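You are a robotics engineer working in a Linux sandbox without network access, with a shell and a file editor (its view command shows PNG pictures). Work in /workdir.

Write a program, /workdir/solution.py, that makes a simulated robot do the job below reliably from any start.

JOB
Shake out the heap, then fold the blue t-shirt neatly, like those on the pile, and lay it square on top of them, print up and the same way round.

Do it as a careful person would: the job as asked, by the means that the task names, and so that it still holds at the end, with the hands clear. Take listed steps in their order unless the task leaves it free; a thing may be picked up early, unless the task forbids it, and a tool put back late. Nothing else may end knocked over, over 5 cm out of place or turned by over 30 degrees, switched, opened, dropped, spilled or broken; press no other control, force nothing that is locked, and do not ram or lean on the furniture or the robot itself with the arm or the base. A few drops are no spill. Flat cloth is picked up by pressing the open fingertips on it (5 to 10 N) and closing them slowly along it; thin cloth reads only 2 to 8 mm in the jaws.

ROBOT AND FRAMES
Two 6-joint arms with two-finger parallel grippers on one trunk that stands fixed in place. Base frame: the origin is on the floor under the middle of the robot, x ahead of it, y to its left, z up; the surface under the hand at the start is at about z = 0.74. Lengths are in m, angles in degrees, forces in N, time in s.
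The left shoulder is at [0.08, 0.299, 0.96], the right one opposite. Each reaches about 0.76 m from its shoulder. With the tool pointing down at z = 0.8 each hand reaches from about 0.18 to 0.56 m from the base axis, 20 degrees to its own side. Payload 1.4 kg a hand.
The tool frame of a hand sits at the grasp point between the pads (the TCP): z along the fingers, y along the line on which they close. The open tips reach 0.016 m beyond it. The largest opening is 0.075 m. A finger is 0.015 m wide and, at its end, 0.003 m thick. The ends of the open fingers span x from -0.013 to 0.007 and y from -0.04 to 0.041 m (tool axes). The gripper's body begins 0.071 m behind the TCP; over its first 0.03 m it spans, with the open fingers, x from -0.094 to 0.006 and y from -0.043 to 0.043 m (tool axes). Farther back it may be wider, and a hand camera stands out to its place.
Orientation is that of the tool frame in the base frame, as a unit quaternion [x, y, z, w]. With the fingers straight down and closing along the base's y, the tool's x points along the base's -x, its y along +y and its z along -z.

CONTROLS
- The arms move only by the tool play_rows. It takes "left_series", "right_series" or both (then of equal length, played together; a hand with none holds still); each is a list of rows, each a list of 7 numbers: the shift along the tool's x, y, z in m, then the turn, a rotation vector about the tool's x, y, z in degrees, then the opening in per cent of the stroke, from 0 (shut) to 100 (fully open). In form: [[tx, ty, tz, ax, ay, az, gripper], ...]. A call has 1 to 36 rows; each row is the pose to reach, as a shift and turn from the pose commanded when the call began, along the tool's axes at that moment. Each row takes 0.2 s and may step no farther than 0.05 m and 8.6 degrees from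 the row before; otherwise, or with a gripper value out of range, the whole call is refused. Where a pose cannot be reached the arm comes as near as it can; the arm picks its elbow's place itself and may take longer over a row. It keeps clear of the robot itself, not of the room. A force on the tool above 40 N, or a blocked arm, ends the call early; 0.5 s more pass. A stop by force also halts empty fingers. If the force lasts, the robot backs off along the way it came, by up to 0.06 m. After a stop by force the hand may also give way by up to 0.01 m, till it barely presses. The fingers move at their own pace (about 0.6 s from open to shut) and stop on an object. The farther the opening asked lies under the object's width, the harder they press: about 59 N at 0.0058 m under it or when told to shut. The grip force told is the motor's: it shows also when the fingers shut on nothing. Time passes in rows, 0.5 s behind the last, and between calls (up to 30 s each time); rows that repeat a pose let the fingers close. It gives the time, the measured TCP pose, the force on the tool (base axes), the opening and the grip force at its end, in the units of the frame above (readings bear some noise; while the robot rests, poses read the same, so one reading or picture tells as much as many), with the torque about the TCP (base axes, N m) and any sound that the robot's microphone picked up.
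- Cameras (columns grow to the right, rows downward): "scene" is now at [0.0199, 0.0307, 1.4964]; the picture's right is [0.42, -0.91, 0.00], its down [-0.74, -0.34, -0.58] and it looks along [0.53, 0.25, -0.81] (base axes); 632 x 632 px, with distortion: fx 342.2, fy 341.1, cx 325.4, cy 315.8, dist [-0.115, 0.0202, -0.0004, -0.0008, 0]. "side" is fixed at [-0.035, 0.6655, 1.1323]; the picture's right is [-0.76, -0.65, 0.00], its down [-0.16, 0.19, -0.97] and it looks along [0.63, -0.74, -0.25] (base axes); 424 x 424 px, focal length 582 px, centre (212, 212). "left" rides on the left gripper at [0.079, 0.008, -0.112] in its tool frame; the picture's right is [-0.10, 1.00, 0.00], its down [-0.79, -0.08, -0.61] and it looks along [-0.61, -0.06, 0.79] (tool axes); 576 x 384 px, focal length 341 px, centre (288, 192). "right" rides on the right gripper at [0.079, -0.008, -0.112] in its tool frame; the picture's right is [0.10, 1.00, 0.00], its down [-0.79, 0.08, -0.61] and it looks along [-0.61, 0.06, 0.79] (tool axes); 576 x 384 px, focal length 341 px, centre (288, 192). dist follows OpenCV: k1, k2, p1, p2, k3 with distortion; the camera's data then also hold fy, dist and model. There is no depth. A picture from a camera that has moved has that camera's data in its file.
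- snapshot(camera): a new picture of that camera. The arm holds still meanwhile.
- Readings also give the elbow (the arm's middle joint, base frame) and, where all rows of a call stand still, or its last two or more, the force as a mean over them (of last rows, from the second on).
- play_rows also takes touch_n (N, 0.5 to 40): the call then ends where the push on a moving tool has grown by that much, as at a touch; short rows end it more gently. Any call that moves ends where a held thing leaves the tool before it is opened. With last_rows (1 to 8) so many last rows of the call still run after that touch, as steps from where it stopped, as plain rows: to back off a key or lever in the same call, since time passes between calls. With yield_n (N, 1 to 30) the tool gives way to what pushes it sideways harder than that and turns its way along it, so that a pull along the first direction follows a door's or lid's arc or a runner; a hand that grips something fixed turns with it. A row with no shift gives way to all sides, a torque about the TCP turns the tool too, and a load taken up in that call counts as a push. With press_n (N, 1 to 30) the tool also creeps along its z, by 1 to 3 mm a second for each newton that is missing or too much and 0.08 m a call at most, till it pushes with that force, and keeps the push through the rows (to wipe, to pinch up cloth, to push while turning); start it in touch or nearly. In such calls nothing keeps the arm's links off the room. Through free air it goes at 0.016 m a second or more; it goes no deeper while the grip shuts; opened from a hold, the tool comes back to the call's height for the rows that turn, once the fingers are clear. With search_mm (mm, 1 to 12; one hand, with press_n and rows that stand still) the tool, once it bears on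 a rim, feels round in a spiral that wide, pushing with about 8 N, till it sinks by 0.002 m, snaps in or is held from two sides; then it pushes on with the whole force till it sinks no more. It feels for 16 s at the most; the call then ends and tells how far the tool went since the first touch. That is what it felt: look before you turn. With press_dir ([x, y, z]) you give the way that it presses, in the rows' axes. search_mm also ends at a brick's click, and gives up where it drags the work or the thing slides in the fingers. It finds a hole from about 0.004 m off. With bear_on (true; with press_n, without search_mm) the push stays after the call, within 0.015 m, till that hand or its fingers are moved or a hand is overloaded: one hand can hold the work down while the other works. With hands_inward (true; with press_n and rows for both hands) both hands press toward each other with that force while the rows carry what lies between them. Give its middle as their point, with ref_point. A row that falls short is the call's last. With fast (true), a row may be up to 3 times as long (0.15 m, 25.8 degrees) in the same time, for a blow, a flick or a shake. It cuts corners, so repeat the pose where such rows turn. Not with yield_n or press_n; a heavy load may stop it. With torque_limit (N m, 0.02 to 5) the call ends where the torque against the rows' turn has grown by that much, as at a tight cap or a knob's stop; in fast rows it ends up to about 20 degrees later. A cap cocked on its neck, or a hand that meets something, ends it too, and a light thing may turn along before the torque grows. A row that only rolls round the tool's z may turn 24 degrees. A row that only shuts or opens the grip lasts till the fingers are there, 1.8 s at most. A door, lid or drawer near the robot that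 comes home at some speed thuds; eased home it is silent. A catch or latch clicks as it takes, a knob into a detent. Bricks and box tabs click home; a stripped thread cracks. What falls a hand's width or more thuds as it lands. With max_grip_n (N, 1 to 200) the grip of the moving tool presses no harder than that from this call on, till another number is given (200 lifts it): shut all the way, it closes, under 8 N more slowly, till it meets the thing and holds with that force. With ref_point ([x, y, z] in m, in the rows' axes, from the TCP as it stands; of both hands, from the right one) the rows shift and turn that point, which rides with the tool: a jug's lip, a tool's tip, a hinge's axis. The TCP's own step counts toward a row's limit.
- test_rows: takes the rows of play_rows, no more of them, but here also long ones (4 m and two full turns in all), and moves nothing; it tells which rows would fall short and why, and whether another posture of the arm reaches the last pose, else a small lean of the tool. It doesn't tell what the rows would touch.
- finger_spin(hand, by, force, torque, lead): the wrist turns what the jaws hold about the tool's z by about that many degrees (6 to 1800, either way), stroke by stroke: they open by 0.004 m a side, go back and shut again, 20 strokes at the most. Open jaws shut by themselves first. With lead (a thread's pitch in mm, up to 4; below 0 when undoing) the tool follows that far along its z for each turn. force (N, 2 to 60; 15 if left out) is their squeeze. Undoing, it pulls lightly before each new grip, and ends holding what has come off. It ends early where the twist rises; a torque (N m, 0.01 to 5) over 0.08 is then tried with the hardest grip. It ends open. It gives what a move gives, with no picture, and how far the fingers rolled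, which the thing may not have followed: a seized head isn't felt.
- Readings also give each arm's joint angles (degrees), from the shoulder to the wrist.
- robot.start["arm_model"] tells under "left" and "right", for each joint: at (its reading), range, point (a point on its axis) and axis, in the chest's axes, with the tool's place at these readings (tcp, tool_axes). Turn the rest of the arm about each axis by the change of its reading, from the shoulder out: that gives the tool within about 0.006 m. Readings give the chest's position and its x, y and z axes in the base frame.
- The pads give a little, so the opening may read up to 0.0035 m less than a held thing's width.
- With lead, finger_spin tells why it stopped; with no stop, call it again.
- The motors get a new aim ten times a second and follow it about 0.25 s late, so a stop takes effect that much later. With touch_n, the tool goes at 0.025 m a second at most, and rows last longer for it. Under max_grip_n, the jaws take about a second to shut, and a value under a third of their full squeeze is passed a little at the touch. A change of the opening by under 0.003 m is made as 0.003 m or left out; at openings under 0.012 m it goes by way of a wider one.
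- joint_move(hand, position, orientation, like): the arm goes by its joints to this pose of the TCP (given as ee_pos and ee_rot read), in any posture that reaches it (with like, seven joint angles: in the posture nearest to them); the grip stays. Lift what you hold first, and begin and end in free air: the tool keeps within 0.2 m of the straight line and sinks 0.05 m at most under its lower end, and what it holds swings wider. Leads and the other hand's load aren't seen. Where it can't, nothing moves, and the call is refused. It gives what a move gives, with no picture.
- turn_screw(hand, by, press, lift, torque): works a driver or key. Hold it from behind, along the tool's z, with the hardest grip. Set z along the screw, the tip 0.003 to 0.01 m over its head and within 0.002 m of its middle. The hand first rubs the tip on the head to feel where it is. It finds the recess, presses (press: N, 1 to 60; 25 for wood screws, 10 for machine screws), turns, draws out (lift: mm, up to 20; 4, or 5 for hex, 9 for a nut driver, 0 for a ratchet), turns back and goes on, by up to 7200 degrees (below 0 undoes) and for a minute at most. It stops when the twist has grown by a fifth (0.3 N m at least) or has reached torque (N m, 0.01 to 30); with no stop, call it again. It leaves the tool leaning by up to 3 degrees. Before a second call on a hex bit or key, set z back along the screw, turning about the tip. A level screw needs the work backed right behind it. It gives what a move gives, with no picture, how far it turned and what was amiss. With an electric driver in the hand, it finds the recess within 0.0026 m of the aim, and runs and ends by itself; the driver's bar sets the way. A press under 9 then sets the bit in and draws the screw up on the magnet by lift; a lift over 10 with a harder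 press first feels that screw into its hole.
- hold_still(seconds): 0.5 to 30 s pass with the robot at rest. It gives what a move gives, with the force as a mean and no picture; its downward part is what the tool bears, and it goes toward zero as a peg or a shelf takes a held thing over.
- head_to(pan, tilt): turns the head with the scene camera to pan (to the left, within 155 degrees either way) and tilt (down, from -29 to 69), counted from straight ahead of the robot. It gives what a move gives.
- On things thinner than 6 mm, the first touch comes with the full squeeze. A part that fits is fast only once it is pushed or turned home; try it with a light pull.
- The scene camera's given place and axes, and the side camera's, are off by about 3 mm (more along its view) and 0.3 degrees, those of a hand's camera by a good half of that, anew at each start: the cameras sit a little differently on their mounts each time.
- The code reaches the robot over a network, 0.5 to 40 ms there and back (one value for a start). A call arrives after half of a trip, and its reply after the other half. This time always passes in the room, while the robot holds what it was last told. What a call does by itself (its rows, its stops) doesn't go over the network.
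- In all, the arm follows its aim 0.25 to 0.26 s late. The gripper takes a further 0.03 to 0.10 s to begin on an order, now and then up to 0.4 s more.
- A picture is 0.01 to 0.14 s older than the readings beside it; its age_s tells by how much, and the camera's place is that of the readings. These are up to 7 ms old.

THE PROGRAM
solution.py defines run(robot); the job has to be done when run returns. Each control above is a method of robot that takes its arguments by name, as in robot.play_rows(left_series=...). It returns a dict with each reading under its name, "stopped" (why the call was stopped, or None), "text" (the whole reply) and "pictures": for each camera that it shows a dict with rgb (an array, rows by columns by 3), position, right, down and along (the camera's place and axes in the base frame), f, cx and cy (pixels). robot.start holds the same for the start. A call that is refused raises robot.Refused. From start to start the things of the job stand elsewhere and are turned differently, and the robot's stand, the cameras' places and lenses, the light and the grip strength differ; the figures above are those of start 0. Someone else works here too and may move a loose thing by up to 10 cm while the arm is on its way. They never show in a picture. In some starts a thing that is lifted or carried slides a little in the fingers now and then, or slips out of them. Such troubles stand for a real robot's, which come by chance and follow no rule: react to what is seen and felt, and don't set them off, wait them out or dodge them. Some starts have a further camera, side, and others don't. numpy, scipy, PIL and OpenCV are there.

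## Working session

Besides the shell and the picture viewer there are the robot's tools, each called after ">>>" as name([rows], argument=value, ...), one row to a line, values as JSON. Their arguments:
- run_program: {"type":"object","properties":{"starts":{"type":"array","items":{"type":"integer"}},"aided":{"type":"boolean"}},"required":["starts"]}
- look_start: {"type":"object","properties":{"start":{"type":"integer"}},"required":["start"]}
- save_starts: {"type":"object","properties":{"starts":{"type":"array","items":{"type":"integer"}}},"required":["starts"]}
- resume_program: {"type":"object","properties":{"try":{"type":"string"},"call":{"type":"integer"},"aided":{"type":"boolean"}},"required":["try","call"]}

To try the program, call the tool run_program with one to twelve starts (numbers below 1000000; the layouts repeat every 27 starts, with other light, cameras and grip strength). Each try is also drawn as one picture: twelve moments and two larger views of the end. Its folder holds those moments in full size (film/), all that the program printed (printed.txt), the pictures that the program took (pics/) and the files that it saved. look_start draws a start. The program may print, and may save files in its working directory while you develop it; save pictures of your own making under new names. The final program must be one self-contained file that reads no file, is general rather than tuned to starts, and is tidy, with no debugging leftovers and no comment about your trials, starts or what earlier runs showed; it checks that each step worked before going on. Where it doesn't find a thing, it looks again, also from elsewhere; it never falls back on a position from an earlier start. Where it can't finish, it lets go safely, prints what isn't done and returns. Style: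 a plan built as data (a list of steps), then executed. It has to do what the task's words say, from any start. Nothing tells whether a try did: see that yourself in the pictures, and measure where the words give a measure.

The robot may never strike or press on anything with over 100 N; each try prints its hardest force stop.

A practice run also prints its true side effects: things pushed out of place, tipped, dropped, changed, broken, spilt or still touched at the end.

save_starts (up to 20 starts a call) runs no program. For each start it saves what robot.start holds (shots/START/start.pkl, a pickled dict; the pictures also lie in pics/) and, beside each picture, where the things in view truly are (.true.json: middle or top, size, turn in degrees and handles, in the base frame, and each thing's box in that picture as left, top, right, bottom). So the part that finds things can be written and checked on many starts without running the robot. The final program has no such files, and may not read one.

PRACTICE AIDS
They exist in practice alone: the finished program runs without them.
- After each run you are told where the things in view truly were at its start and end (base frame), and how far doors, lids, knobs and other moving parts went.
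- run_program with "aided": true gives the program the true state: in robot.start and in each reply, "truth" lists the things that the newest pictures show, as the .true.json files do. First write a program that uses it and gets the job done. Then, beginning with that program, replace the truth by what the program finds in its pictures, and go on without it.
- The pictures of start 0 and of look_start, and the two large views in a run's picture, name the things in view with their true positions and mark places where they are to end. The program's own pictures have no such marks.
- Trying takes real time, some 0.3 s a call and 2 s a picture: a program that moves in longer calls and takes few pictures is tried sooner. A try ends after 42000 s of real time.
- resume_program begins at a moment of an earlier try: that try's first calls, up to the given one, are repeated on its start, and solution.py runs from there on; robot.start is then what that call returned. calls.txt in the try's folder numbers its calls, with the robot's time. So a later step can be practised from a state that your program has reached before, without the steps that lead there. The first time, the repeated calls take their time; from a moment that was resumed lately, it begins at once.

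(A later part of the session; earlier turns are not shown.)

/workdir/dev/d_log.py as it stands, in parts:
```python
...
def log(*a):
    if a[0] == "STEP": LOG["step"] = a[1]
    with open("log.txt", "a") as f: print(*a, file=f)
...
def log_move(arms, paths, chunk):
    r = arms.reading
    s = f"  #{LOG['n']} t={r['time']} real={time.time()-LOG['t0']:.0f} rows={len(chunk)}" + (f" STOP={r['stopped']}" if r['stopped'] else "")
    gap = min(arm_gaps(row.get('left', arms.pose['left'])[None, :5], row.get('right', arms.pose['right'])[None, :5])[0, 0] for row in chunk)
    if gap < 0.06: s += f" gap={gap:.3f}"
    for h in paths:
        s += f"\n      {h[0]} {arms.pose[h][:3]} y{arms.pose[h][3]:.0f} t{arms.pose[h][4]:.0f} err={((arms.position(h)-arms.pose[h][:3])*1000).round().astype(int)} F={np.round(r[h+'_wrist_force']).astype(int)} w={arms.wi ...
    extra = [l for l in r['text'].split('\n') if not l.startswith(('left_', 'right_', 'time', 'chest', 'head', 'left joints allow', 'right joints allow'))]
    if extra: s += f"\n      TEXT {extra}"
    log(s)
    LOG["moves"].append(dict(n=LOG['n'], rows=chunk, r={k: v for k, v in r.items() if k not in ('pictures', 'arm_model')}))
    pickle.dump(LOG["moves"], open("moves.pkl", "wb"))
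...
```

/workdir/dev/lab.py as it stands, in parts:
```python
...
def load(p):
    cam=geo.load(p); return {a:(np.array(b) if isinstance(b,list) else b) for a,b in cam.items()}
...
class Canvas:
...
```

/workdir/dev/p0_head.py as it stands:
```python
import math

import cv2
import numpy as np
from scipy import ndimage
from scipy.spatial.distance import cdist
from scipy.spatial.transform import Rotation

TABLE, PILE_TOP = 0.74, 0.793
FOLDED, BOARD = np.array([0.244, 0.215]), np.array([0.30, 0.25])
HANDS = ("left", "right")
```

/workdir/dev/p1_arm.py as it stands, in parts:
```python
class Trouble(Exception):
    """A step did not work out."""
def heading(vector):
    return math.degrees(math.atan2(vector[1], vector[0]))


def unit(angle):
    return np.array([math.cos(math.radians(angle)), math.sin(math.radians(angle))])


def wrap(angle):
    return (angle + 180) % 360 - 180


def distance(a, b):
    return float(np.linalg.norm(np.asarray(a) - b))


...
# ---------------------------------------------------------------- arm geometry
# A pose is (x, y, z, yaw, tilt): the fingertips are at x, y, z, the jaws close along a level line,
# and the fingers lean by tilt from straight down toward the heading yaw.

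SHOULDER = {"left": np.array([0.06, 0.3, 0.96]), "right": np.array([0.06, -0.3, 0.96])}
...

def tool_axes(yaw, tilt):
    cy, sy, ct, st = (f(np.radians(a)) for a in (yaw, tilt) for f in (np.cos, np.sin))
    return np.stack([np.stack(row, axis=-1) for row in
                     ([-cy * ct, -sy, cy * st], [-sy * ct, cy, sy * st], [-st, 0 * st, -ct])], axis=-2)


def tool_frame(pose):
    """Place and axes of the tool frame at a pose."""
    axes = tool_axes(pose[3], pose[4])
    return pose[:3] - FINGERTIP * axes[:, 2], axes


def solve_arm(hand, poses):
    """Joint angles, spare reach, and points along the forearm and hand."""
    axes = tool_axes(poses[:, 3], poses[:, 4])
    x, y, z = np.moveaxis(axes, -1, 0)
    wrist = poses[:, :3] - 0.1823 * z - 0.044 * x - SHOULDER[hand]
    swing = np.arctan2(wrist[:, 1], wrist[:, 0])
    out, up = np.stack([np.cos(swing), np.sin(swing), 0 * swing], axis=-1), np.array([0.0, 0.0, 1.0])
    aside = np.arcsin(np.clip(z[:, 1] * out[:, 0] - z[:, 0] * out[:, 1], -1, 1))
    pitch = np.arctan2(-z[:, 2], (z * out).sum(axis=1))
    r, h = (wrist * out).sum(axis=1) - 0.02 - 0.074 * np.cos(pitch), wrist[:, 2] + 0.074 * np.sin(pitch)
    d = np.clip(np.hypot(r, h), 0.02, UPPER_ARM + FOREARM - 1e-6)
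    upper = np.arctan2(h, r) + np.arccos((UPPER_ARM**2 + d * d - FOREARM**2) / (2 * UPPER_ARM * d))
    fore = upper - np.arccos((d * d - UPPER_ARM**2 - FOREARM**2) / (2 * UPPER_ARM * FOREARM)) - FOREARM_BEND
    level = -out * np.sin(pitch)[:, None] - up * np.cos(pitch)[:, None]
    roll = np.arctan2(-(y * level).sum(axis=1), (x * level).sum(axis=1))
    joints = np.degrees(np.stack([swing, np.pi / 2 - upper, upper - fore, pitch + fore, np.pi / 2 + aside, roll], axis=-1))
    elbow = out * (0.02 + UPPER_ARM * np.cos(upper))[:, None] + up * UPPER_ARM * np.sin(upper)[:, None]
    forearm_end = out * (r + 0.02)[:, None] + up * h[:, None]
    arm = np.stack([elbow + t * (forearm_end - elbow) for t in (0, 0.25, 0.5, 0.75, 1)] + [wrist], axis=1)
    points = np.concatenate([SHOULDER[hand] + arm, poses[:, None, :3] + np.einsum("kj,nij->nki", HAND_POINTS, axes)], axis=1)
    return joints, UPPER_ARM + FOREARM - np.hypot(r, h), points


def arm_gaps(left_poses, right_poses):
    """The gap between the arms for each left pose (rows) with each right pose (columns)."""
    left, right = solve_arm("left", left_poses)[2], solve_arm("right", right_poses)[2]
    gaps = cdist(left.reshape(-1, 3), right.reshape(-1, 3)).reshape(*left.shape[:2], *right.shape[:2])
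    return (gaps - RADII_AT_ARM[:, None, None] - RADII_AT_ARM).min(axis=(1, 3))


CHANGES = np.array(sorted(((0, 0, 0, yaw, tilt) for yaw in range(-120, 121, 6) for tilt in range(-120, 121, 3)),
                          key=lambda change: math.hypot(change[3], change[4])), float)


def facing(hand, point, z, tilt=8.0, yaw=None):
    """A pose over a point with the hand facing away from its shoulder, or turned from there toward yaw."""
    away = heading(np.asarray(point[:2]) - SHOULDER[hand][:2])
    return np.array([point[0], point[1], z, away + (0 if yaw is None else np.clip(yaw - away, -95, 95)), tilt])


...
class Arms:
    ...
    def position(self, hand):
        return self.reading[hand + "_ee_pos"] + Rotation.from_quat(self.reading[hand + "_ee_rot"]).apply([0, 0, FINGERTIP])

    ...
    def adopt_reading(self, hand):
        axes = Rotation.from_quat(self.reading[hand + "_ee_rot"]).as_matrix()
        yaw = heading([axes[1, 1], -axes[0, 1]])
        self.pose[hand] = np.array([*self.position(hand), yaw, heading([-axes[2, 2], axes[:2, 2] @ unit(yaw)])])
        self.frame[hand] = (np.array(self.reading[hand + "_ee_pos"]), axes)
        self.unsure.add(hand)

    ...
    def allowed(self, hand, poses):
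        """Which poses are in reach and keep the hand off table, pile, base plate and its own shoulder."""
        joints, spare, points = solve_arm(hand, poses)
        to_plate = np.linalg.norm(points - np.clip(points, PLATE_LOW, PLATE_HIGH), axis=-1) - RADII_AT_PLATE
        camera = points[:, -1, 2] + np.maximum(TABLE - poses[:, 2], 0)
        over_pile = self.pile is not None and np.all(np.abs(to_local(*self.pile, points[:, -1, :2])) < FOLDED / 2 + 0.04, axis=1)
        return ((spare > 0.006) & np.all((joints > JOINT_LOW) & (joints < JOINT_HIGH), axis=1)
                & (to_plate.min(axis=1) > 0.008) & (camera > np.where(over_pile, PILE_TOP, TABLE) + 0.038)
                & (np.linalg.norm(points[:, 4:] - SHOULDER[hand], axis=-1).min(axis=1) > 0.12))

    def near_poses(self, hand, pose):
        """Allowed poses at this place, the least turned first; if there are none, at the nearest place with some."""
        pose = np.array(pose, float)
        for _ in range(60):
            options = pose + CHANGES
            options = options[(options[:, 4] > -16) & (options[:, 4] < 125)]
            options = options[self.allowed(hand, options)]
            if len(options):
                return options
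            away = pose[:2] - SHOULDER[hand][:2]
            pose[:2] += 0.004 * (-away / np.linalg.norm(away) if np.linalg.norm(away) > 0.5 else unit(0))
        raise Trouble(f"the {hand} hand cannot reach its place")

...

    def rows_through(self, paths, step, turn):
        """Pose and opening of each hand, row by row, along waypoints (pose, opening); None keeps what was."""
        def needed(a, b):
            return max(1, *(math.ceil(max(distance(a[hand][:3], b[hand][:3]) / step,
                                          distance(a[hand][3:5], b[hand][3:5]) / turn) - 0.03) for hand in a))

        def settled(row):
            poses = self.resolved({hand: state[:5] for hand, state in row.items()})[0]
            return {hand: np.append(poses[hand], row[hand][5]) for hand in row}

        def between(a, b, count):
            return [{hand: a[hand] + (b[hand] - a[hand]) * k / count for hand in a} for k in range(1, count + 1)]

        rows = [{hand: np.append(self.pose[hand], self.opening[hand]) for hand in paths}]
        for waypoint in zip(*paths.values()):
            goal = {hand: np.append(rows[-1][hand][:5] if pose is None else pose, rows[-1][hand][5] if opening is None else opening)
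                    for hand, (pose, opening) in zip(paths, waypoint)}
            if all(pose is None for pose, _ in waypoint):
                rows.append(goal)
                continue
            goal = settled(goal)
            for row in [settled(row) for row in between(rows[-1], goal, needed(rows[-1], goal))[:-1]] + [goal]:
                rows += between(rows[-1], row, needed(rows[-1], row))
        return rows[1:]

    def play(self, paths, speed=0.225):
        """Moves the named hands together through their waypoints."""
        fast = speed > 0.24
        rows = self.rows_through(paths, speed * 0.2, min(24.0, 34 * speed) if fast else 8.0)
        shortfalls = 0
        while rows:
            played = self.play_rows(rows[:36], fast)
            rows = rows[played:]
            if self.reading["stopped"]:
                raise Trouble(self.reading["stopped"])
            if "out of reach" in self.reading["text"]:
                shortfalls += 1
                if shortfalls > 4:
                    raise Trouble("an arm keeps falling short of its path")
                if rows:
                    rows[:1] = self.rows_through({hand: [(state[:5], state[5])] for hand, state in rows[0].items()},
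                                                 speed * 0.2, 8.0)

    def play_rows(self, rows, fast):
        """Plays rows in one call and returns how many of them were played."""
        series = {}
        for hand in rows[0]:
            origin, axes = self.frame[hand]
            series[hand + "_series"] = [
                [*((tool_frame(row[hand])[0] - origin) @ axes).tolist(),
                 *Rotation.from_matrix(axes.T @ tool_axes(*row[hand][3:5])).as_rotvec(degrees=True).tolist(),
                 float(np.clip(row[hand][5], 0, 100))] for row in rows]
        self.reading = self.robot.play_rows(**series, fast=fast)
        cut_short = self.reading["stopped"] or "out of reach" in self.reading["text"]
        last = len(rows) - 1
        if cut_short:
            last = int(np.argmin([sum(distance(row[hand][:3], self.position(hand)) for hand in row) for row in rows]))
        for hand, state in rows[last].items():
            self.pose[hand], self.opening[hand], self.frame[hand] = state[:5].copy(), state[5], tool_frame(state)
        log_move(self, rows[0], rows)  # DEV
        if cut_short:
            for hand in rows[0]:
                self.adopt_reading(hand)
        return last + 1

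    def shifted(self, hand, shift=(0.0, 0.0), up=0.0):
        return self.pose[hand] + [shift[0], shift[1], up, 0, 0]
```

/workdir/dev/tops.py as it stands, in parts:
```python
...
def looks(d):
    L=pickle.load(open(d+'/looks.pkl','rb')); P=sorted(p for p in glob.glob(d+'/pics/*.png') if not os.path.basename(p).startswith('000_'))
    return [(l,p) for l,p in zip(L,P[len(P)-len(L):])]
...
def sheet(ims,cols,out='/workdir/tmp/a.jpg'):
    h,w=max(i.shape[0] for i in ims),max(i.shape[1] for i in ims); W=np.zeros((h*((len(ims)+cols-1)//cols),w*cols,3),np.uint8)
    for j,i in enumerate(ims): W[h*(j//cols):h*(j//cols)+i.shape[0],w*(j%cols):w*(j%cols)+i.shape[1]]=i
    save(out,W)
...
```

View /workdir/tmp/a.jpg

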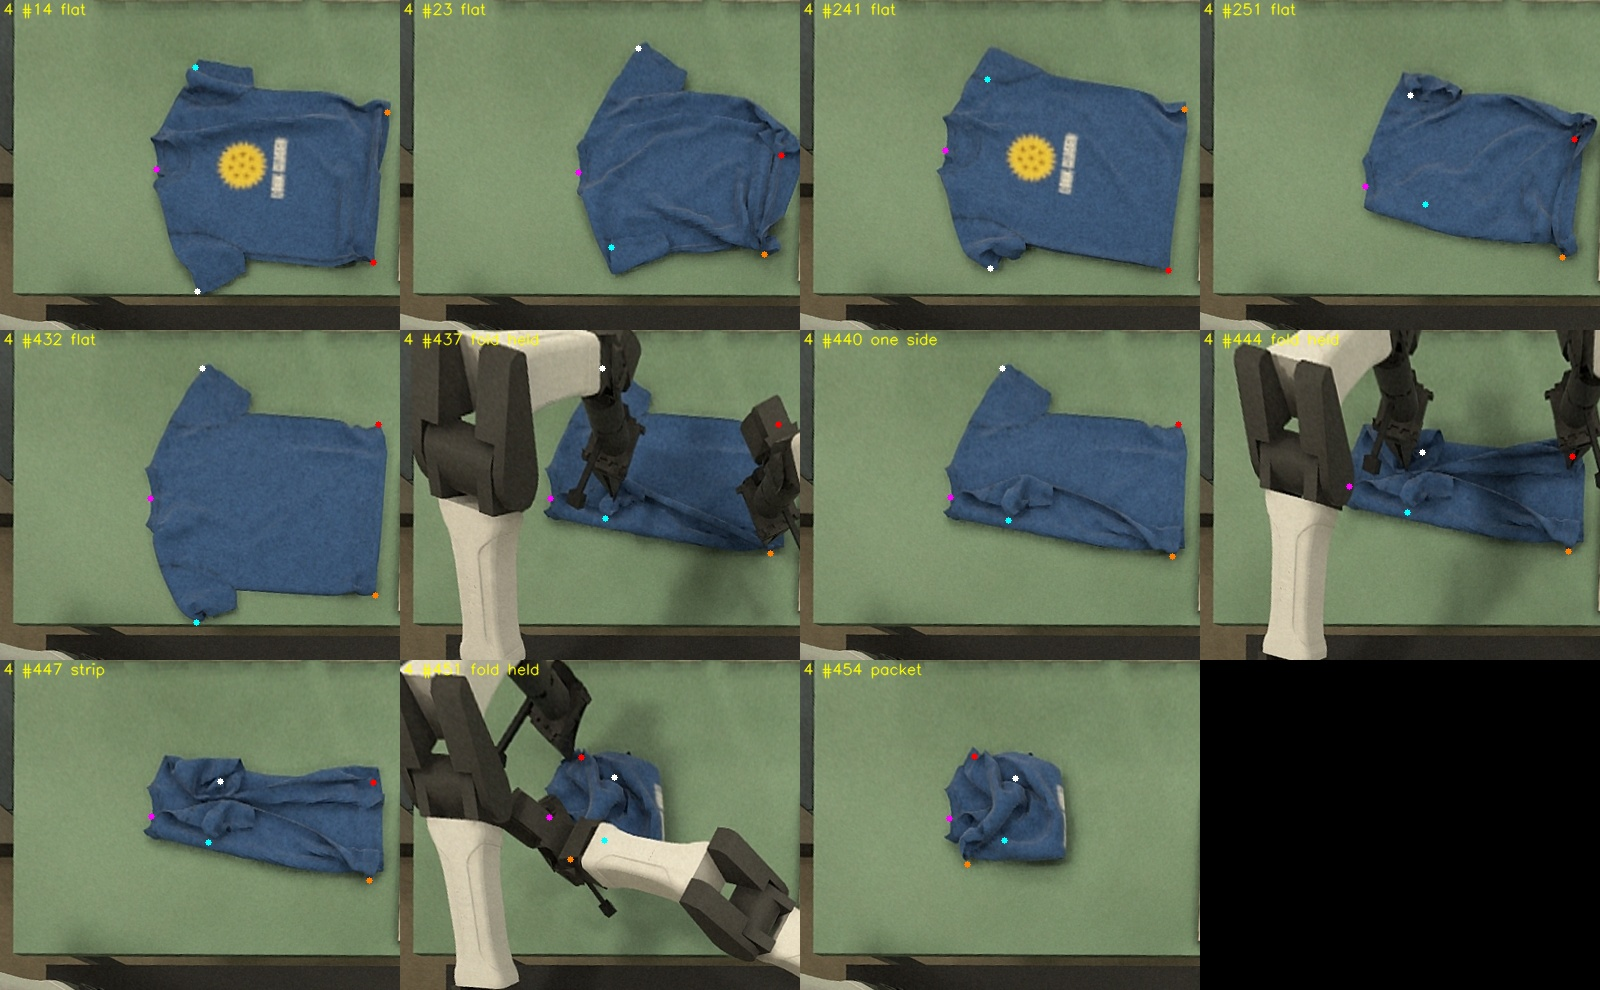

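```bash
cd /workdir && python3 - <<'E'
import pickle,numpy as np
s=pickle.load(open('shots/0/start.pkl','rb'))
for h in ('left',):
    for j in s['arm_model'][h] if isinstance(s['arm_model'][h],list) else s['arm_model'][h].items(): print(j)
print([l for l in s['text'].split('\n') if 'allow' in l])
E
sed -n '/#428 LOOK/,/#458/p' runs/014_start4/log.txt | cut -c1-330 | head -120
```

```text
('at', [3.1, -3.67, 0.0, 98.48, 85.07, 90.06, 2.18])
('range', [[-148.0, 173.0], [-88.0, 118.0], [0.0, 0.0], [2.0, 175.0], [-88.0, 88.0], [2.0, 178.0], [-118.0, 118.0]])
('point', [[0.06, 0.3, -0.0409], [0.08, 0.2989, 0.0], [0.08, 0.2989, 0.0], [0.0631, 0.2998, 0.2635], [0.3119, 0.2863, 0.3027], [0.3515, 0.2842, 0.2288], [0.3121, 0.2864, 0.1934]])
('axis', [[0.0, 0.0, -1.0], [0.0541, 0.9985, 0.0], [0.0, 0.0, 0.0], [0.0541, 0.9985, 0.0], [0.0541, 0.9985, 0.0], [0.9985, -0.0541, 0.0021], [-0.0021, -0.001, 1.0]])
('slides', [False, False, False, False, False, False, False])
('tcp', [0.2684, 0.2872, 0.0623])
('tool_axes', [[-0.9999, 0.0161, -0.0021], [0.0161, 0.9999, 0.001], [0.0021, 0.001, -1.0]])
[]
  #428 LOOK by hem {'centre': [0.448, -0.036, 1.05], 'top_z': 1.315, 'own_corners': [[0.606, -0.043, 1.296], [0.318, -0.028, 1.289], [0.306, -0.058, 0.904], [0.649, -0.011, 0.892]], 'lies_open': 0.1, 'neck': [0.433, -0.035, 0.836]}
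  #429 t=979.2 real=6848 rows=12 gap=0.034
      l [ 0.581 -0.144  0.752] y-50 t47 err=[  7 -13  22] F=[-10   9   2] w=3.3
      r [ 0.286 -0.128  0.752] y-58 t8 err=[ 3 -5  5] F=[1 0 3] w=2.4
  #430 t=981.2 real=6863 rows=6
      l [ 0.581 -0.144  0.812] y-50 t50 err=[ -5   4 -26] F=[10 -9 -2] w=37.5
      r [ 0.286 -0.128  0.812] y-58 t8 err=[ 8  3 -7] F=[ 0  0 -2] w=37.5
  #431 t=983.6 real=6867 rows=9
      l [0.17  0.55  0.965] y60 t5 err=[  6   4 -11] F=[-3  0 -2] w=37.5
      r [ 0.17  -0.55   0.965] y-60 t5 err=[ 7 -4 -4] F=[-2  3 -3] w=37.5
  #432 LOOK flat {'centre': [0.454, 0.085, 0.744], 'top_z': 0.761, 'own_corners': [[0.612, -0.157, 0.745], [0.27, -0.15, 0.742], [0.215, 0.207, 0.741], [0.724, 0.195, 0.745]], 'lies_open': 0.95, 'neck': [0.464, 0.3, 0.742]}
  flat misfit 0.0053 area 0.175 [0.472 0.307] -94.0 False
STEP fold the near side in t 983.6
  grips {'left': array([0.246, 0.182]), 'right': array([ 0.288, -0.134])} {'left': array([  0.243,   0.184,   0.728, -18.13 , -10.   ]), 'right': array([ 0.285, -0.136,  0.728, 26.327,  8.   ])} 0.162
  #433 t=986.5 real=6870 rows=7
      l [0.243 0.184 0.85 ] y-18 t-10 err=[0 4 1] F=[-4  2  1] w=26.1
      r [ 0.285 -0.136  0.85 ] y26 t8 err=[-8  3 -4] F=[-4 -5 -1] w=26.4
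  #434 t=993.3 real=6915 rows=7
      l [0.243 0.184 0.728] y-18 t-10 err=[ 1 -1 11] F=[ 0  0 10] w=2.7
      r [ 0.285 -0.136  0.728] y26 t8 err=[ 3 -1 13] F=[-2 -2 18] w=0.0
  MISS ['right']
  grips {'right': array([ 0.296, -0.125])} {'right': array([ 0.292, -0.127,  0.728, 26.327,  8.   ])} 0.035
  #435 t=1000.3 real=6979 rows=8
      r [ 0.292 -0.127  0.723] y26 t8 err=[ 6 -1 17] F=[-2 -1 18] w=3.9
  #436 t=1003.9 real=7013 rows=15
      l [0.47  0.167 0.748] y-18 t8 err=[-9 -3  6] F=[-8  1  2] w=2.7
      r [ 0.373 -0.133  0.748] y26 t8 err=[-2  2  4] F=[-5 -2  2] w=3.9
  #437 LOOK fold held {'centre': [0.492, 0.078, 0.746], 'top_z': 0.774, 'own_corners': [[0.612, -0.157, 0.745], [0.353, -0.141, 0.756], [0.423, 0.188, 0.75], [0.724, 0.195, 0.745]], 'lies_open': 0.67, 'neck': [0.464, 0.3, 0.742]}
  #438 t=1005.5 real=7031 rows=4
      l [0.47  0.167 0.808] y-18 t8 err=[  1  -1 -14] F=[ 0  0 -2] w=37.8
      r [ 0.373 -0.133  0.808] y26 t8 err=[  3   4 -11] F=[ 0  0 -2] w=37.8
STEP fold the far side in t 1005.5
  #439 t=1007.4 real=7037 rows=6
      l [0.17  0.55  0.965] y60 t5 err=[7 8 4] F=[-2 -4 -1] w=37.8
      r [ 0.17  -0.55   0.965] y-60 t5 err=[-5 -1  0] F=[-2  5 -2] w=37.8
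  #440 LOOK one side {'centre': [0.493, 0.077, 0.747], 'top_z': 0.775, 'own_corners': [[0.612, -0.157, 0.745], [0.347, -0.145, 0.751], [0.42, 0.183, 0.764], [0.724, 0.195, 0.745]], 'lies_open': 0.67, 'neck': [0.465, 0.3, 0.742]}
  near edge at collar -0.047 hem -0.095
  grips {'left': array([0.688, 0.152]), 'right': array([ 0.59, -0.15])} {'left': array([  0.675,   0.155,   0.714, -13.261,  35.   ]), 'right': array([ 0.581, -0.153,  0.72 , 15.803, 14.   ])} 0.197
  #441 t=1009.8 real=7040 rows=7
      l [0.675 0.155 0.85 ] y-13 t38 err=[9 0 9] F=[-13   2  -2] w=27.6
      r [ 0.581 -0.153  0.85 ] y16 t20 err=[8 8 5] F=[-12  -3  -2] w=27.9
  #442 t=1012.8 real=7060 rows=7
      l [0.675 0.155 0.714] y-13 t35 err=[21 -4 45] F=[ 1 -1  6] w=1.8
      r [ 0.581 -0.153  0.72 ] y16 t14 err=[13  8 25] F=[3 2 6] w=1.8
  #443 t=1015.4 real=7084 rows=10
      l [0.532 0.179 0.748] y-13 t8 err=[-5  0  2] F=[10 -2  3] w=1.8
      r [ 0.528 -0.133  0.748] y16 t8 err=[-3 -2 -3] F=[11  3  1] w=1.8
  #444 LOOK fold held {'centre': [0.487, 0.08, 0.749], 'top_z': 0.787, 'own_corners': [[0.547, -0.145, 0.75], [0.358, -0.137, 0.752], [0.436, 0.185, 0.763], [0.555, 0.155, 0.759]], 'lies_open': 0.47, 'neck': [0.487, 0.301, 0.742]}
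  #445 t=1016.9 real=7101 rows=4
      l [0.532 0.179 0.808] y-13 t8 err=[  4  -1 -17] F=[ 0 -1 -2] w=37.8
      r [ 0.528 -0.133  0.808] y16 t8 err=[  5   0 -19] F=[ 0  0 -2] w=37.8
STEP fold the hem up t 1016.9
  #446 t=1019.1 real=7107 rows=7
      l [0.17  0.55  0.965] y60 t5 err=[11  5  3] F=[-4 -3  0] w=37.8
      r [ 0.17  -0.55   0.965] y-60 t5 err=[ 2 -5 -2] F=[-3  1 -2] w=37.8
  #447 LOOK strip {'centre': [0.487, 0.079, 0.749], 'top_z': 0.782, 'own_corners': [[0.556, -0.146, 0.747], [0.359, -0.138, 0.752], [0.436, 0.183, 0.762], [0.557, 0.158, 0.759]], 'lies_open': 0.47, 'neck': [0.487, 0.298, 0.743]}
  strip [0.491 0.066] -93.0 [0.468 0.217]
  grips {'left': array([ 0.569, -0.152]), 'right': array([ 0.392, -0.143])} {'left': array([  0.555,  -0.14 ,   0.712, -41.646,  41.   ]), 'right': array([ 0.388, -0.145,  0.728, 10.161, 29.   ])} 0.036
  #448 t=1022.0 real=7110 rows=8 gap=0.036
      l [ 0.555 -0.14   0.85 ] y-42 t44 err=[ 5  1 15] F=[-12  10  -1] w=25.8
      r [ 0.388 -0.145  0.85 ] y10 t29 err=[-7 -1  2] F=[-4 -4  1] w=25.8
  #449 t=1028.9 real=7172 rows=7 gap=0.036
      l [ 0.555 -0.14   0.712] y-42 t41 err=[ 20 -16  52] F=[-10   7   8] w=2.7
      r [ 0.388 -0.145  0.728] y10 t29 err=[10  7 11] F=[0 0 6] w=2.4
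  #450 t=1033.6 real=7214 rows=20 gap=0.035
      l [0.597 0.263 0.754] y-42 t20 err=[ 4 -6 10] F=[-13  -1   1] w=2.7
      r [0.419 0.263 0.754] y34 t47 err=[ 2  2 12] F=[-2 -5  3] w=2.4
      TEXT ['the right forearm leant on something, up to 4 N']
  #451 LOOK fold held {'centre': [0.498, 0.174, 0.758], 'top_z': 0.808, 'own_corners': [[0.606, 0.237, 0.757], [0.402, 0.258, 0.756], [0.439, 0.191, 0.75], [0.566, 0.17, 0.757]], 'lies_open': 0.25, 'neck': [0.485, 0.301, 0.742]}
  #452 t=1035.2 real=7230 rows=4 gap=0.035
      l [0.597 0.263 0.814] y-42 t26 err=[ -3   0 -12] F=[10 -1  1] w=37.8
      r [0.419 0.263 0.814] y34 t47 err=[  0   0 -23] F=[ 0 -2 -1] w=37.5
STEP lay it on the pile t 1035.2
  #453 t=1037.6 real=7237 rows=9 gap=0.036
      l [0.17  0.55  0.965] y60 t5 err=[ 6  6 -3] F=[-4 -3 -1] w=37.8
      r [ 0.17  -0.55   0.965] y-60 t5 err=[11 -1  3] F=[-1 -2 -2] w=37.5
  #454 LOOK packet {'centre': [0.496, 0.172, 0.758], 'top_z': 0.808, 'own_corners': [[0.607, 0.25, 0.765], [0.391, 0.265, 0.755], [0.44, 0.19, 0.75], [0.564, 0.168, 0.758]], 'lies_open': 0.25, 'neck': [0.483, 0.301, 0.742]}
  packet [0.509 0.189] -90.0 [0.232 0.216]
  grips {'left': array([0.597, 0.093]), 'right': array([0.421, 0.093])} {'left': array([  0.587,   0.097,   0.719, -86.08 ,  32.   ]), 'right': array([  0.415,   0.087,   0.721, -47.57 ,   5.   ])} 0.037
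  #455 t=1040.8 real=7240 rows=9
      l [0.587 0.097 0.85 ] y-80 t38 err=[ 1 -1  9] F=[-12   2  -1] w=25.8
      r [0.415 0.087 0.85 ] y-60 t-7 err=[7 2 8] F=[-6 -6 -1] w=25.5
  #456 t=1043.6 real=7261 rows=9 gap=0.036
      l [0.587 0.097 0.719] y-86 t32 err=[ 5 -4 39] F=[-10   2   9] w=2.1
      r [0.415 0.087 0.721] y-48 t5 err=[ 6  6 29] F=[1 0 8] w=0.0
  MISS ['right']
  grips {'right': array([0.429, 0.102])} {'right': array([  0.423,   0.095,   0.72 , -53.559,  -1.   ])} 0.037
  #457 t=1051.0 real=7357 rows=10 gap=0.021
      r [0.423 0.095 0.715] y-54 t-1 err=[14 14 36] F=[2 1 8] w=7.5
  #458 t=1052.4 real=7376 rows=36 gap=0.023
```

```bash
cd /workdir && cat dev/mock2.py; cat shots/0/*.true.json 2>/dev/null | head -c 100; ls shots/0 shots/0/pics; python3 -c "
import json
for t in json.load(open('/workdir/shots/0/pics/000_scene.true.json')): print(t)" 2>&1 | cut -c1-900
```

```text
"""Kinematic stand-in with synthetic pictures: runs every step of the plan."""
import sys,pickle,glob,json,os,numpy as np,cv2,time
from scipy.spatial.transform import Rotation as Rot
sys.path.insert(0,'/workdir/dev')
def loadcam(p):
    cam=json.load(open(p.replace('.png','.json'))); cam={k:(np.array(v) if isinstance(v,list) else v) for k,v in cam.items()}; cam['rgb']=cv2.imread(p)[...,::-1].copy(); return cam
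class Mock:
    class Refused(Exception): pass
    def __init__(s,start,pic):
        s.start=pickle.load(open(f'/workdir/shots/{start}/start.pkl','rb')); s.r={k:v for k,v in s.start.items() if k!='pictures'}; s.pic=pic; s.r['stopped']=None; s.r['text']=''
    def play_rows(s,fast=False,**kw):
        n=0
        for h in ('left','right'):
            rows=kw.get(h+'_series')
            if not rows: continue
            assert 1<=len(rows)<=36; n=len(rows); prev=np.zeros(7); k=3 if fast else 1
            for r in rows:
                r=np.array(r); assert np.linalg.norm(r[:3]-prev[:3])<=0.05*k,(r,prev)
                a=np.degrees((Rot.from_rotvec(prev[3:6],degrees=True).inv()*Rot.from_rotvec(r[3:6],degrees=True)).magnitude()); assert a<=8.6*k,(a,r,prev); prev=r
            R=Rot.from_quat(s.r[h+'_ee_rot']); s.r[h+'_ee_pos']=list(np.array(s.r[h+'_ee_pos'])+R.apply(r[:3])); s.r[h+'_ee_rot']=list((R*Rot.from_rotvec(r[3:6],degrees=True)).as_quat())
            s.r[h+'_gripper_width']=max(0.003,r[6]*0.00075)
        s.r['time']=round(s.r['time']+0.2*n+0.6,1)
        return dict(s.r,pictures={})
    def joint_move(s,hand,position,orientation):
        s.r[hand+'_ee_pos']=position; s.r[hand+'_ee_rot']=orientation; return dict(s.r,pictures={})
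    def head_to(s,**kw): return dict(s.r,pictures={})
    def hold_still(s,**kw): return dict(s.r,pictures={})
    def snapshot(s,camera): return dict(s.r,pictures={camera:loadcam(s.pic)})
if __name__=='__main__':
    src=open('/workdir/solution.py').read()
    os.makedirs('/workdir/tmp/mock',exist_ok=True); os.chdir('/workdir/tmp/mock')
    if os.path.exists('log.txt'): os.remove('log.txt')
    g={}; exec(compile(src,'/workdir/solution.py','exec'),g)
    for d in sorted(glob.glob('/workdir/runs/009_start*'))[int(sys.argv[1]):int(sys.argv[2])]:
        st=int(d.split('start')[-1])%27
        g['LOG']['limit']=1e9
        job=g['Job'](g['Counting'](Mock(st,d+'/pics/005_scene.png')))
        def synth(poly):
            m=np.zeros(g['CELLS'],np.uint8); P=((job.folding.at(np.array(poly))-g['CORNER'])/g['CELL'])[:,::-1].round().astype(np.int32); cv2.fillPoly(m,[P],1)
            sh=g['Shape'](m>0); sh.sun=sh.letters=np.zeros((0,2)); sh.face_up=False; job.table.shirt=lambda cam,z=0:sh; return sh
        half=[g[k] for k in ('BACK_NECK','COLLAR','SEAM','CUFF_TOP','CUFF_LOW','ARMPIT','HEM')]
        full=half+[(a,-b) for a,b in half[::-1]]
        def step(name,f):
            t=time.process_time(); t0=job.arms.reading['time']; g['log']('STEP',name)
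            try: f(); res='ok'
            except g['Trouble'] as e: res='TROUBLE '+str(e); job.let_go()
            print(st,name,res,'%.0f'%(job.arms.reading['time']-t0),end=' | ',flush=True)
        step('survey',job.survey); step('shake',job.shake_out)
        def rnd():
            job.lay_line(job.spreading.at((0.42,0.33))); job.park(); job.lay_across({'left':job.spreading.at((0.5,0.14)),'right':job.spreading.at((0.03,0.14))})
        step('round',rnd)
        def hem1():
            job.lay_across({'left':job.spreading.at((0.45,0.33)),'right':job.spreading.at((0.02,0.04))},True); job.park()
            job.lay_by_hem({'left':job.spreading.at((0.4,0.27)),'right':job.spreading.at((0.1,0.27))}); job.park()
        step('hem1',hem1)
        job.hem_toward=job.folding.angle; sh=synth(full); job.shirt=sh; sh.face_up=True
        def swap():
            c=job.hem_grips(sh); print(c); job.lay_by_hem(c); job.park()
        step('swap',swap); sh.face_up=False
        step('face down',job.lay_face_down); print(list(job.cuff_grips(job.shirt)),list(job.first_grips(job.shirt))[:1]); step('near',job.fold_near_side)
        synth(half+[(0.47,-0.106),(0.02,-0.106),(0,-0.057)]); step('far',job.fold_far_side)
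        synth([(0,0.106),(0.47,0.106),(0.47,-0.106),(0,-0.106)]); step('hem',job.fold_hem)
        synth([(0,0.106),(0.24,0.106),(0.24,-0.106),(0,-0.106)]); step('pile',job.lay_on_pile)
shots/0:
pics
start.pkl

shots/0/pics:
000_left.json
000_left.png
000_left.true.json
000_right.json
000_right.png
000_right.true.json
000_scene.json
000_scene.png
000_scene.true.json
000_side.json
000_side.png
000_side.true.json
time_s
things
```

```bash
cd /workdir && python3 -c "
import json
for t in json.load(open('/workdir/shots/0/pics/000_scene.true.json'))['things']: print(t)" 2>&1 | cut -c1-900
python3 - <<'E'
import glob,re,numpy as np
# pinch widths by kind
W=[]
for f in glob.glob('/workdir/runs/01[0-4]*/log.txt'):
    L=open(f).read().split('\n')
    for i,l in enumerate(L):
        m=re.match(r'\s+([lr]) \[\s*(\S+)\s+(\S+)\s+(0\.7[0-3]\d*)\s*\] y(\S+) t(\S+) err=\[(.*?)\] F=\[(.*?)\] w=(\S+)',l)
        if m: W.append(float(m[9]))
W=np.array(W); print(len(W)); 
h,e=np.histogram(W[W<20],bins=np.arange(0,12,0.5)); print([(float(a),int(b)) for a,b in zip(e,h)])
E
```

```text
{'name': 'blue t-shirt', 'centre': [0.52, 0.261, 0.775], 'corners': [[0.454, 0.163, 0.75], [0.605, 0.222, 0.75], [0.588, 0.369, 0.744], [0.42, 0.29, 0.746]], 'top_z': 0.868, 'own_corners': [[0.525, 0.341, 0.742], [0.543, 0.266, 0.741], [0.422, 0.244, 0.741], [0.593, 0.322, 0.743]], 'lies_open': 0.17, 'neck': [0.467, 0.17, 0.741], 'box': [294, 276, 359, 347]}
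{'name': 'folded blue t-shirt', 'centre': [0.491, -0.302, 0.783], 'size': [0.215, 0.244, 0.021], 'yaw': -86.0, 'tilt': 0, 'foot_top_z': [0.773, 0.793], 'box': [500, 381, 548, 447]}
{'name': 'folded blue t-shirt', 'centre': [0.485, -0.297, 0.762], 'size': [0.215, 0.244, 0.021], 'yaw': -89.0, 'tilt': 0, 'foot_top_z': [0.752, 0.773], 'box': [491, 374, 547, 452]}
346
[(0.0, 23), (0.5, 1), (1.0, 9), (1.5, 35), (2.0, 66), (2.5, 60), (3.0, 57), (3.5, 29), (4.0, 15), (4.5, 17), (5.0, 8), (5.5, 5), (6.0, 8), (6.5, 6), (7.0, 4), (7.5, 2), (8.0, 1), (8.5, 0), (9.0, 0), (9.5, 0), (10.0, 0), (10.5, 0), (11.0, 0)]
```

```bash
cd /workdir && python3 - <<'E'
exec(open('dev/lab.py').read())
d='/workdir/runs/014_start4'
ims=[]
for l,p in looks(d):
    if l['n'] in (432,454,241):
        cam=load(p); ims.append(Canvas(cam,xr=(0.16,0.76),yr=(-0.46,0.36),res=0.001).im)
sheet(ims[:2],2)
E
```

```text
(no output)
```

View /workdir/tmp/a.jpg

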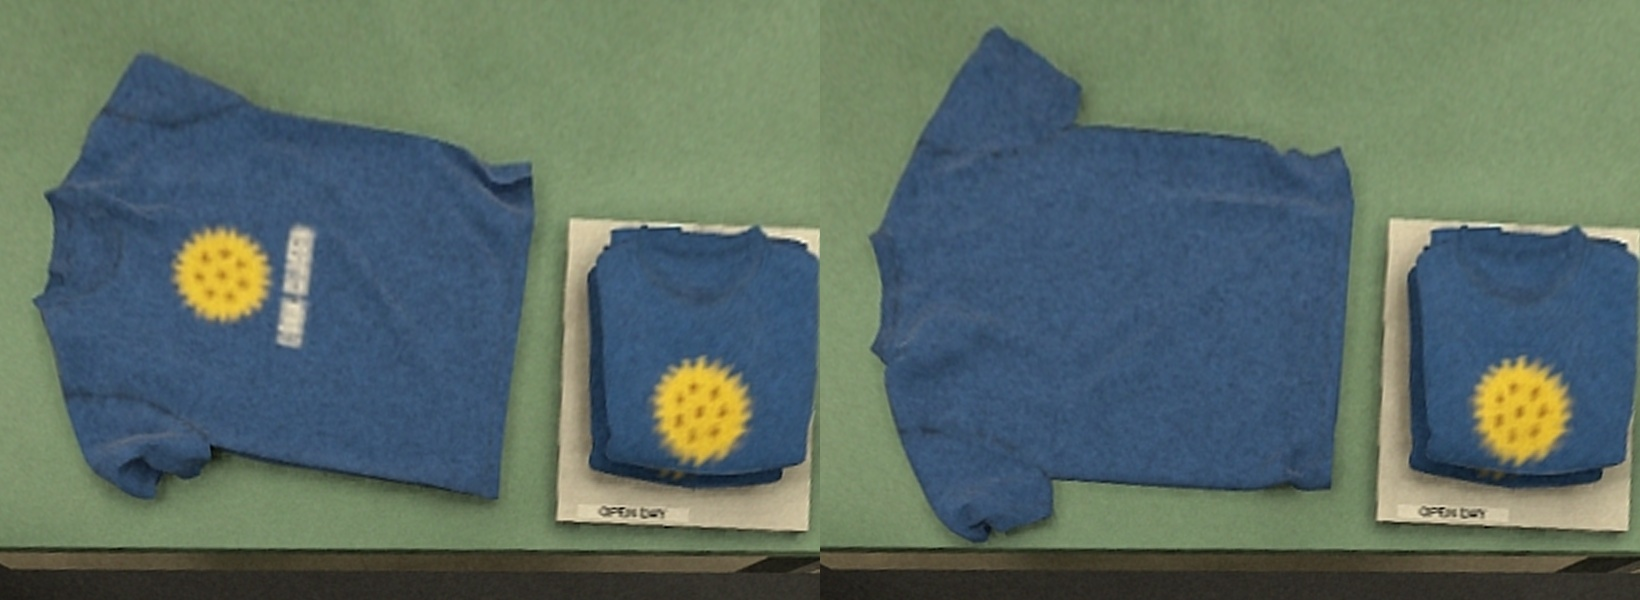

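```bash
cd /workdir && cp dev/p1_arm.py dev/p1_five_old.py && cp dev/p3_job.py dev/p3_flap_old.py && python3 - <<'E'
s=open('dev/p1_arm.py').read()
s=s.replace('''# A pose is (x, y, z, yaw, tilt): the fingertips are at x, y, z, the jaws close along a level line,
# and the fingers lean by tilt from straight down toward the heading yaw.''','''# A pose is (x, y, z, yaw, tilt, bank): the fingertips are at x, y, z and pinch a ridge that runs along the heading yaw.
# The fingers lean from straight down by tilt toward that heading, and by bank about the ridge to its left.''')
s=s.replace('''def tool_axes(yaw, tilt):
    cy, sy, ct, st = (f(np.radians(a)) for a in (yaw, tilt) for f in (np.cos, np.sin))
    return np.stack([np.stack(row, axis=-1) for row in
                     ([-cy * ct, -sy, cy * st], [-sy * ct, cy, sy * st], [-st, 0 * st, -ct])], axis=-2)
''','''def tool_axes(poses):
    return Rotation.from_euler("ZXY", poses[..., [3, 5, 4]] * [1, 1, -1] + [0, 0, 180], degrees=True).as_matrix()
''')
s=s.replace("axes = tool_axes(pose[3], pose[4])","axes = tool_axes(pose)").replace("axes = tool_axes(poses[:, 3], poses[:, 4])","axes = tool_axes(poses)")
s=s.replace('''CHANGES = np.array(sorted(((0, 0, 0, yaw, tilt) for yaw in range(-120, 121, 6) for tilt in range(-120, 121, 3)),
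                          key=lambda change: math.hypot(change[3], change[4])), float)
''','''TURNS = np.array(sorted(((0, 0, 0, yaw, tilt, 0) for yaw in range(-120, 121, 6) for tilt in range(-120, 121, 3)), key=np.linalg.norm), float)
BANKED_TURNS = np.array(sorted(((0, 0, 0, *turn) for turn in itertools.product(range(-60, 61, 6), repeat=3)), key=np.linalg.norm), float)
''')
s=s.replace("np.clip(yaw - away, -95, 95)), tilt])","np.clip(yaw - away, -95, 95)), tilt, 0])")
s=s.replace('''        axes = Rotation.from_quat(self.reading[hand + "_ee_rot"]).as_matrix()
        yaw = heading([axes[1, 1], -axes[0, 1]])
        self.pose[hand] = np.array([*self.position(hand), yaw, heading([-axes[2, 2], axes[:2, 2] @ unit(yaw)])])
        self.frame[hand] = (np.array(self.reading[hand + "_ee_pos"]), axes)
''','''        turn = Rotation.from_quat(self.reading[hand + "_ee_rot"])
        yaw, bank, pitch = turn.as_euler("ZXY", degrees=True)
        self.pose[hand] = np.array([*self.position(hand), yaw, wrap(180 - pitch), bank])
        self.frame[hand] = (np.array(self.reading[hand + "_ee_pos"]), turn.as_matrix())
''')
old=s[s.index("    def near_poses"):s.index("    def rows_through")]
new='''    def near_poses(self, hand, pose, count):
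        """Some allowed poses at this place, the least turned first; if there are none, at the nearest place with some."""
        pose, turns = np.array(pose, float), BANKED_TURNS if abs(pose[5]) > 5 else TURNS
        for _ in range(40):
            options = np.empty((0, 6))
            for some in np.split(turns, [200, 1000]):
                options = np.vstack([options, (pose + some)[self.allowed(hand, pose + some)]])
                if len(options) >= count:
                    break
            if len(options):
                return options[:count]
            away = pose[:2] - SHOULDER[hand][:2]
            pose[:2] += 0.006 * (-away / np.linalg.norm(away) if np.linalg.norm(away) > 0.5 else unit(0))
        raise Trouble(f"the {hand} hand cannot reach its place")

    def resolved(self, wishes):
        """Allowed poses near the wished ones that keep the arms apart, and the gap between the arms."""
        poses = {hand: np.array(wishes.get(hand, self.pose[hand]), float)[None] for hand in HANDS}
        if all(self.allowed(hand, poses[hand])[0] for hand in wishes) and arm_gaps(*poses.values()) > 0.035:
            return {hand: poses[hand][0] for hand in wishes}, 0.035
        for count, stride in ((6, 1), (60, 1), (300, 5)):
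            left, right = (self.near_poses(hand, poses[hand][0], count)[::stride] if hand in wishes else poses[hand] for hand in HANDS)
            gaps = arm_gaps(left, right)
            if gaps.max() > 0.035:
                break
        turned = [np.linalg.norm((some - poses[hand])[:, 3:], axis=1) for hand, some in zip(HANDS, (left, right))]
        cost = np.hypot(turned[0][:, None], turned[1]) + 3000 * np.maximum(0.035 - gaps, 0)
        i, j = np.unravel_index(np.argmin(cost), cost.shape)
        return {hand: pose for hand, pose in zip(HANDS, (left[i], right[j])) if hand in wishes}, gaps[i, j]

'''
s=s.replace(old,new)
s=s.replace('''        return ((spare > 0.006) & np.all(''','''        return ((spare > 0.006) & (np.abs(poses[:, 4] - 55) < 71) & (np.abs(poses[:, 5]) < 85) & np.all(''')
s=s.replace('''            return max(1, *(math.ceil(max(distance(a[hand][:3], b[hand][:3]) / step,
                                          distance(a[hand][3:5], b[hand][3:5]) / turn) - 0.03) for hand in a))''','''            return max(1, *(math.ceil(max(distance(a[hand][:3], b[hand][:3]) / step, turn_between(a[hand], b[hand]) / turn) - 0.03)
                            for hand in a))''')
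s=s.replace('''def solve_arm(hand, poses):''','''def turn_between(a, b):
    """The most that the tool turns while its angles change evenly from one pose to another."""
    yaw, tilt, bank = (b - a)[3:6]
    return math.sqrt(yaw**2 + tilt**2 + bank**2 + max(0, *(-2 * yaw * tilt * math.sin(math.radians(pose[5])) for pose in (a, b))))


def solve_arm(hand, poses):''')
s=s.replace("state[:5]","state[:6]").replace("row[hand][5]","row[hand][6]").replace("rows[-1][hand][:5]","rows[-1][hand][:6]").replace("rows[-1][hand][5]","rows[-1][hand][6]").replace("state[5]","state[6]")
s=s.replace("tool_axes(*row[hand][3:5])","tool_axes(row[hand])").replace("[shift[0], shift[1], up, 0, 0]","[shift[0], shift[1], up, 0, 0, 0]")
open('dev/p1_arm.py','w').write(s)
s=open('dev/p0_head.py').read().replace("import math\n","import itertools\nimport math\n"); open('dev/p0_head.py','w').write(s)
s=open('dev/d_log.py').read().replace("[None, :5]","[None, :6]").replace("t{arms.pose[h][4]:.0f} err","t{arms.pose[h][4]:.0f} b{arms.pose[h][5]:.0f} err"); open('dev/d_log.py','w').write(s)
E
python3 - <<'E'
exec(open('/workdir/dev/lab.py').read())
p=np.array([0.4,0,0.9,30,20,0.]); print(tool_axes(p)); 
cy,sy,ct,st=np.cos(np.radians(30)),np.sin(np.radians(30)),np.cos(np.radians(20)),np.sin(np.radians(20)); print(np.array([[-cy * ct, -sy, cy * st], [-sy * ct, cy, sy * st], [-st, 0 * st, -ct]]))
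print(tool_axes(np.array([0,0,0,-90,0,60.]))[:,2])
a=np.array([0,0,0,10,20,60.]); 
for d in ([4,4,0],[4,-4,0],[3,-4,3]):
    b=a+[0,0,0,*d]; print(turn_between(a,b), np.degrees(Rotation.from_matrix(tool_axes(a).T@tool_axes(b)).magnitude()))
t=time.time(); tool_axes(BANKED_TURNS); print(time.time()-t, len(BANKED_TURNS)); t=time.time(); solve_arm('left',BANKED_TURNS+[0.4,0.2,0.9,0,0,0]); print(time.time()-t)
E
```

```text
[[-0.814 -0.5    0.296]
 [-0.47   0.866  0.171]
 [-0.342  0.    -0.94 ]]
[[-0.814 -0.5    0.296]
 [-0.47   0.866  0.171]
 [-0.342  0.    -0.94 ]]
[ 0.866  0.    -0.5  ]
5.656854249492381 2.070160053203966
7.7274066103125465 7.727301441864981
7.442053250314783 7.422093740824357
0.011031627655029297 9261
0.018512248992919922
```

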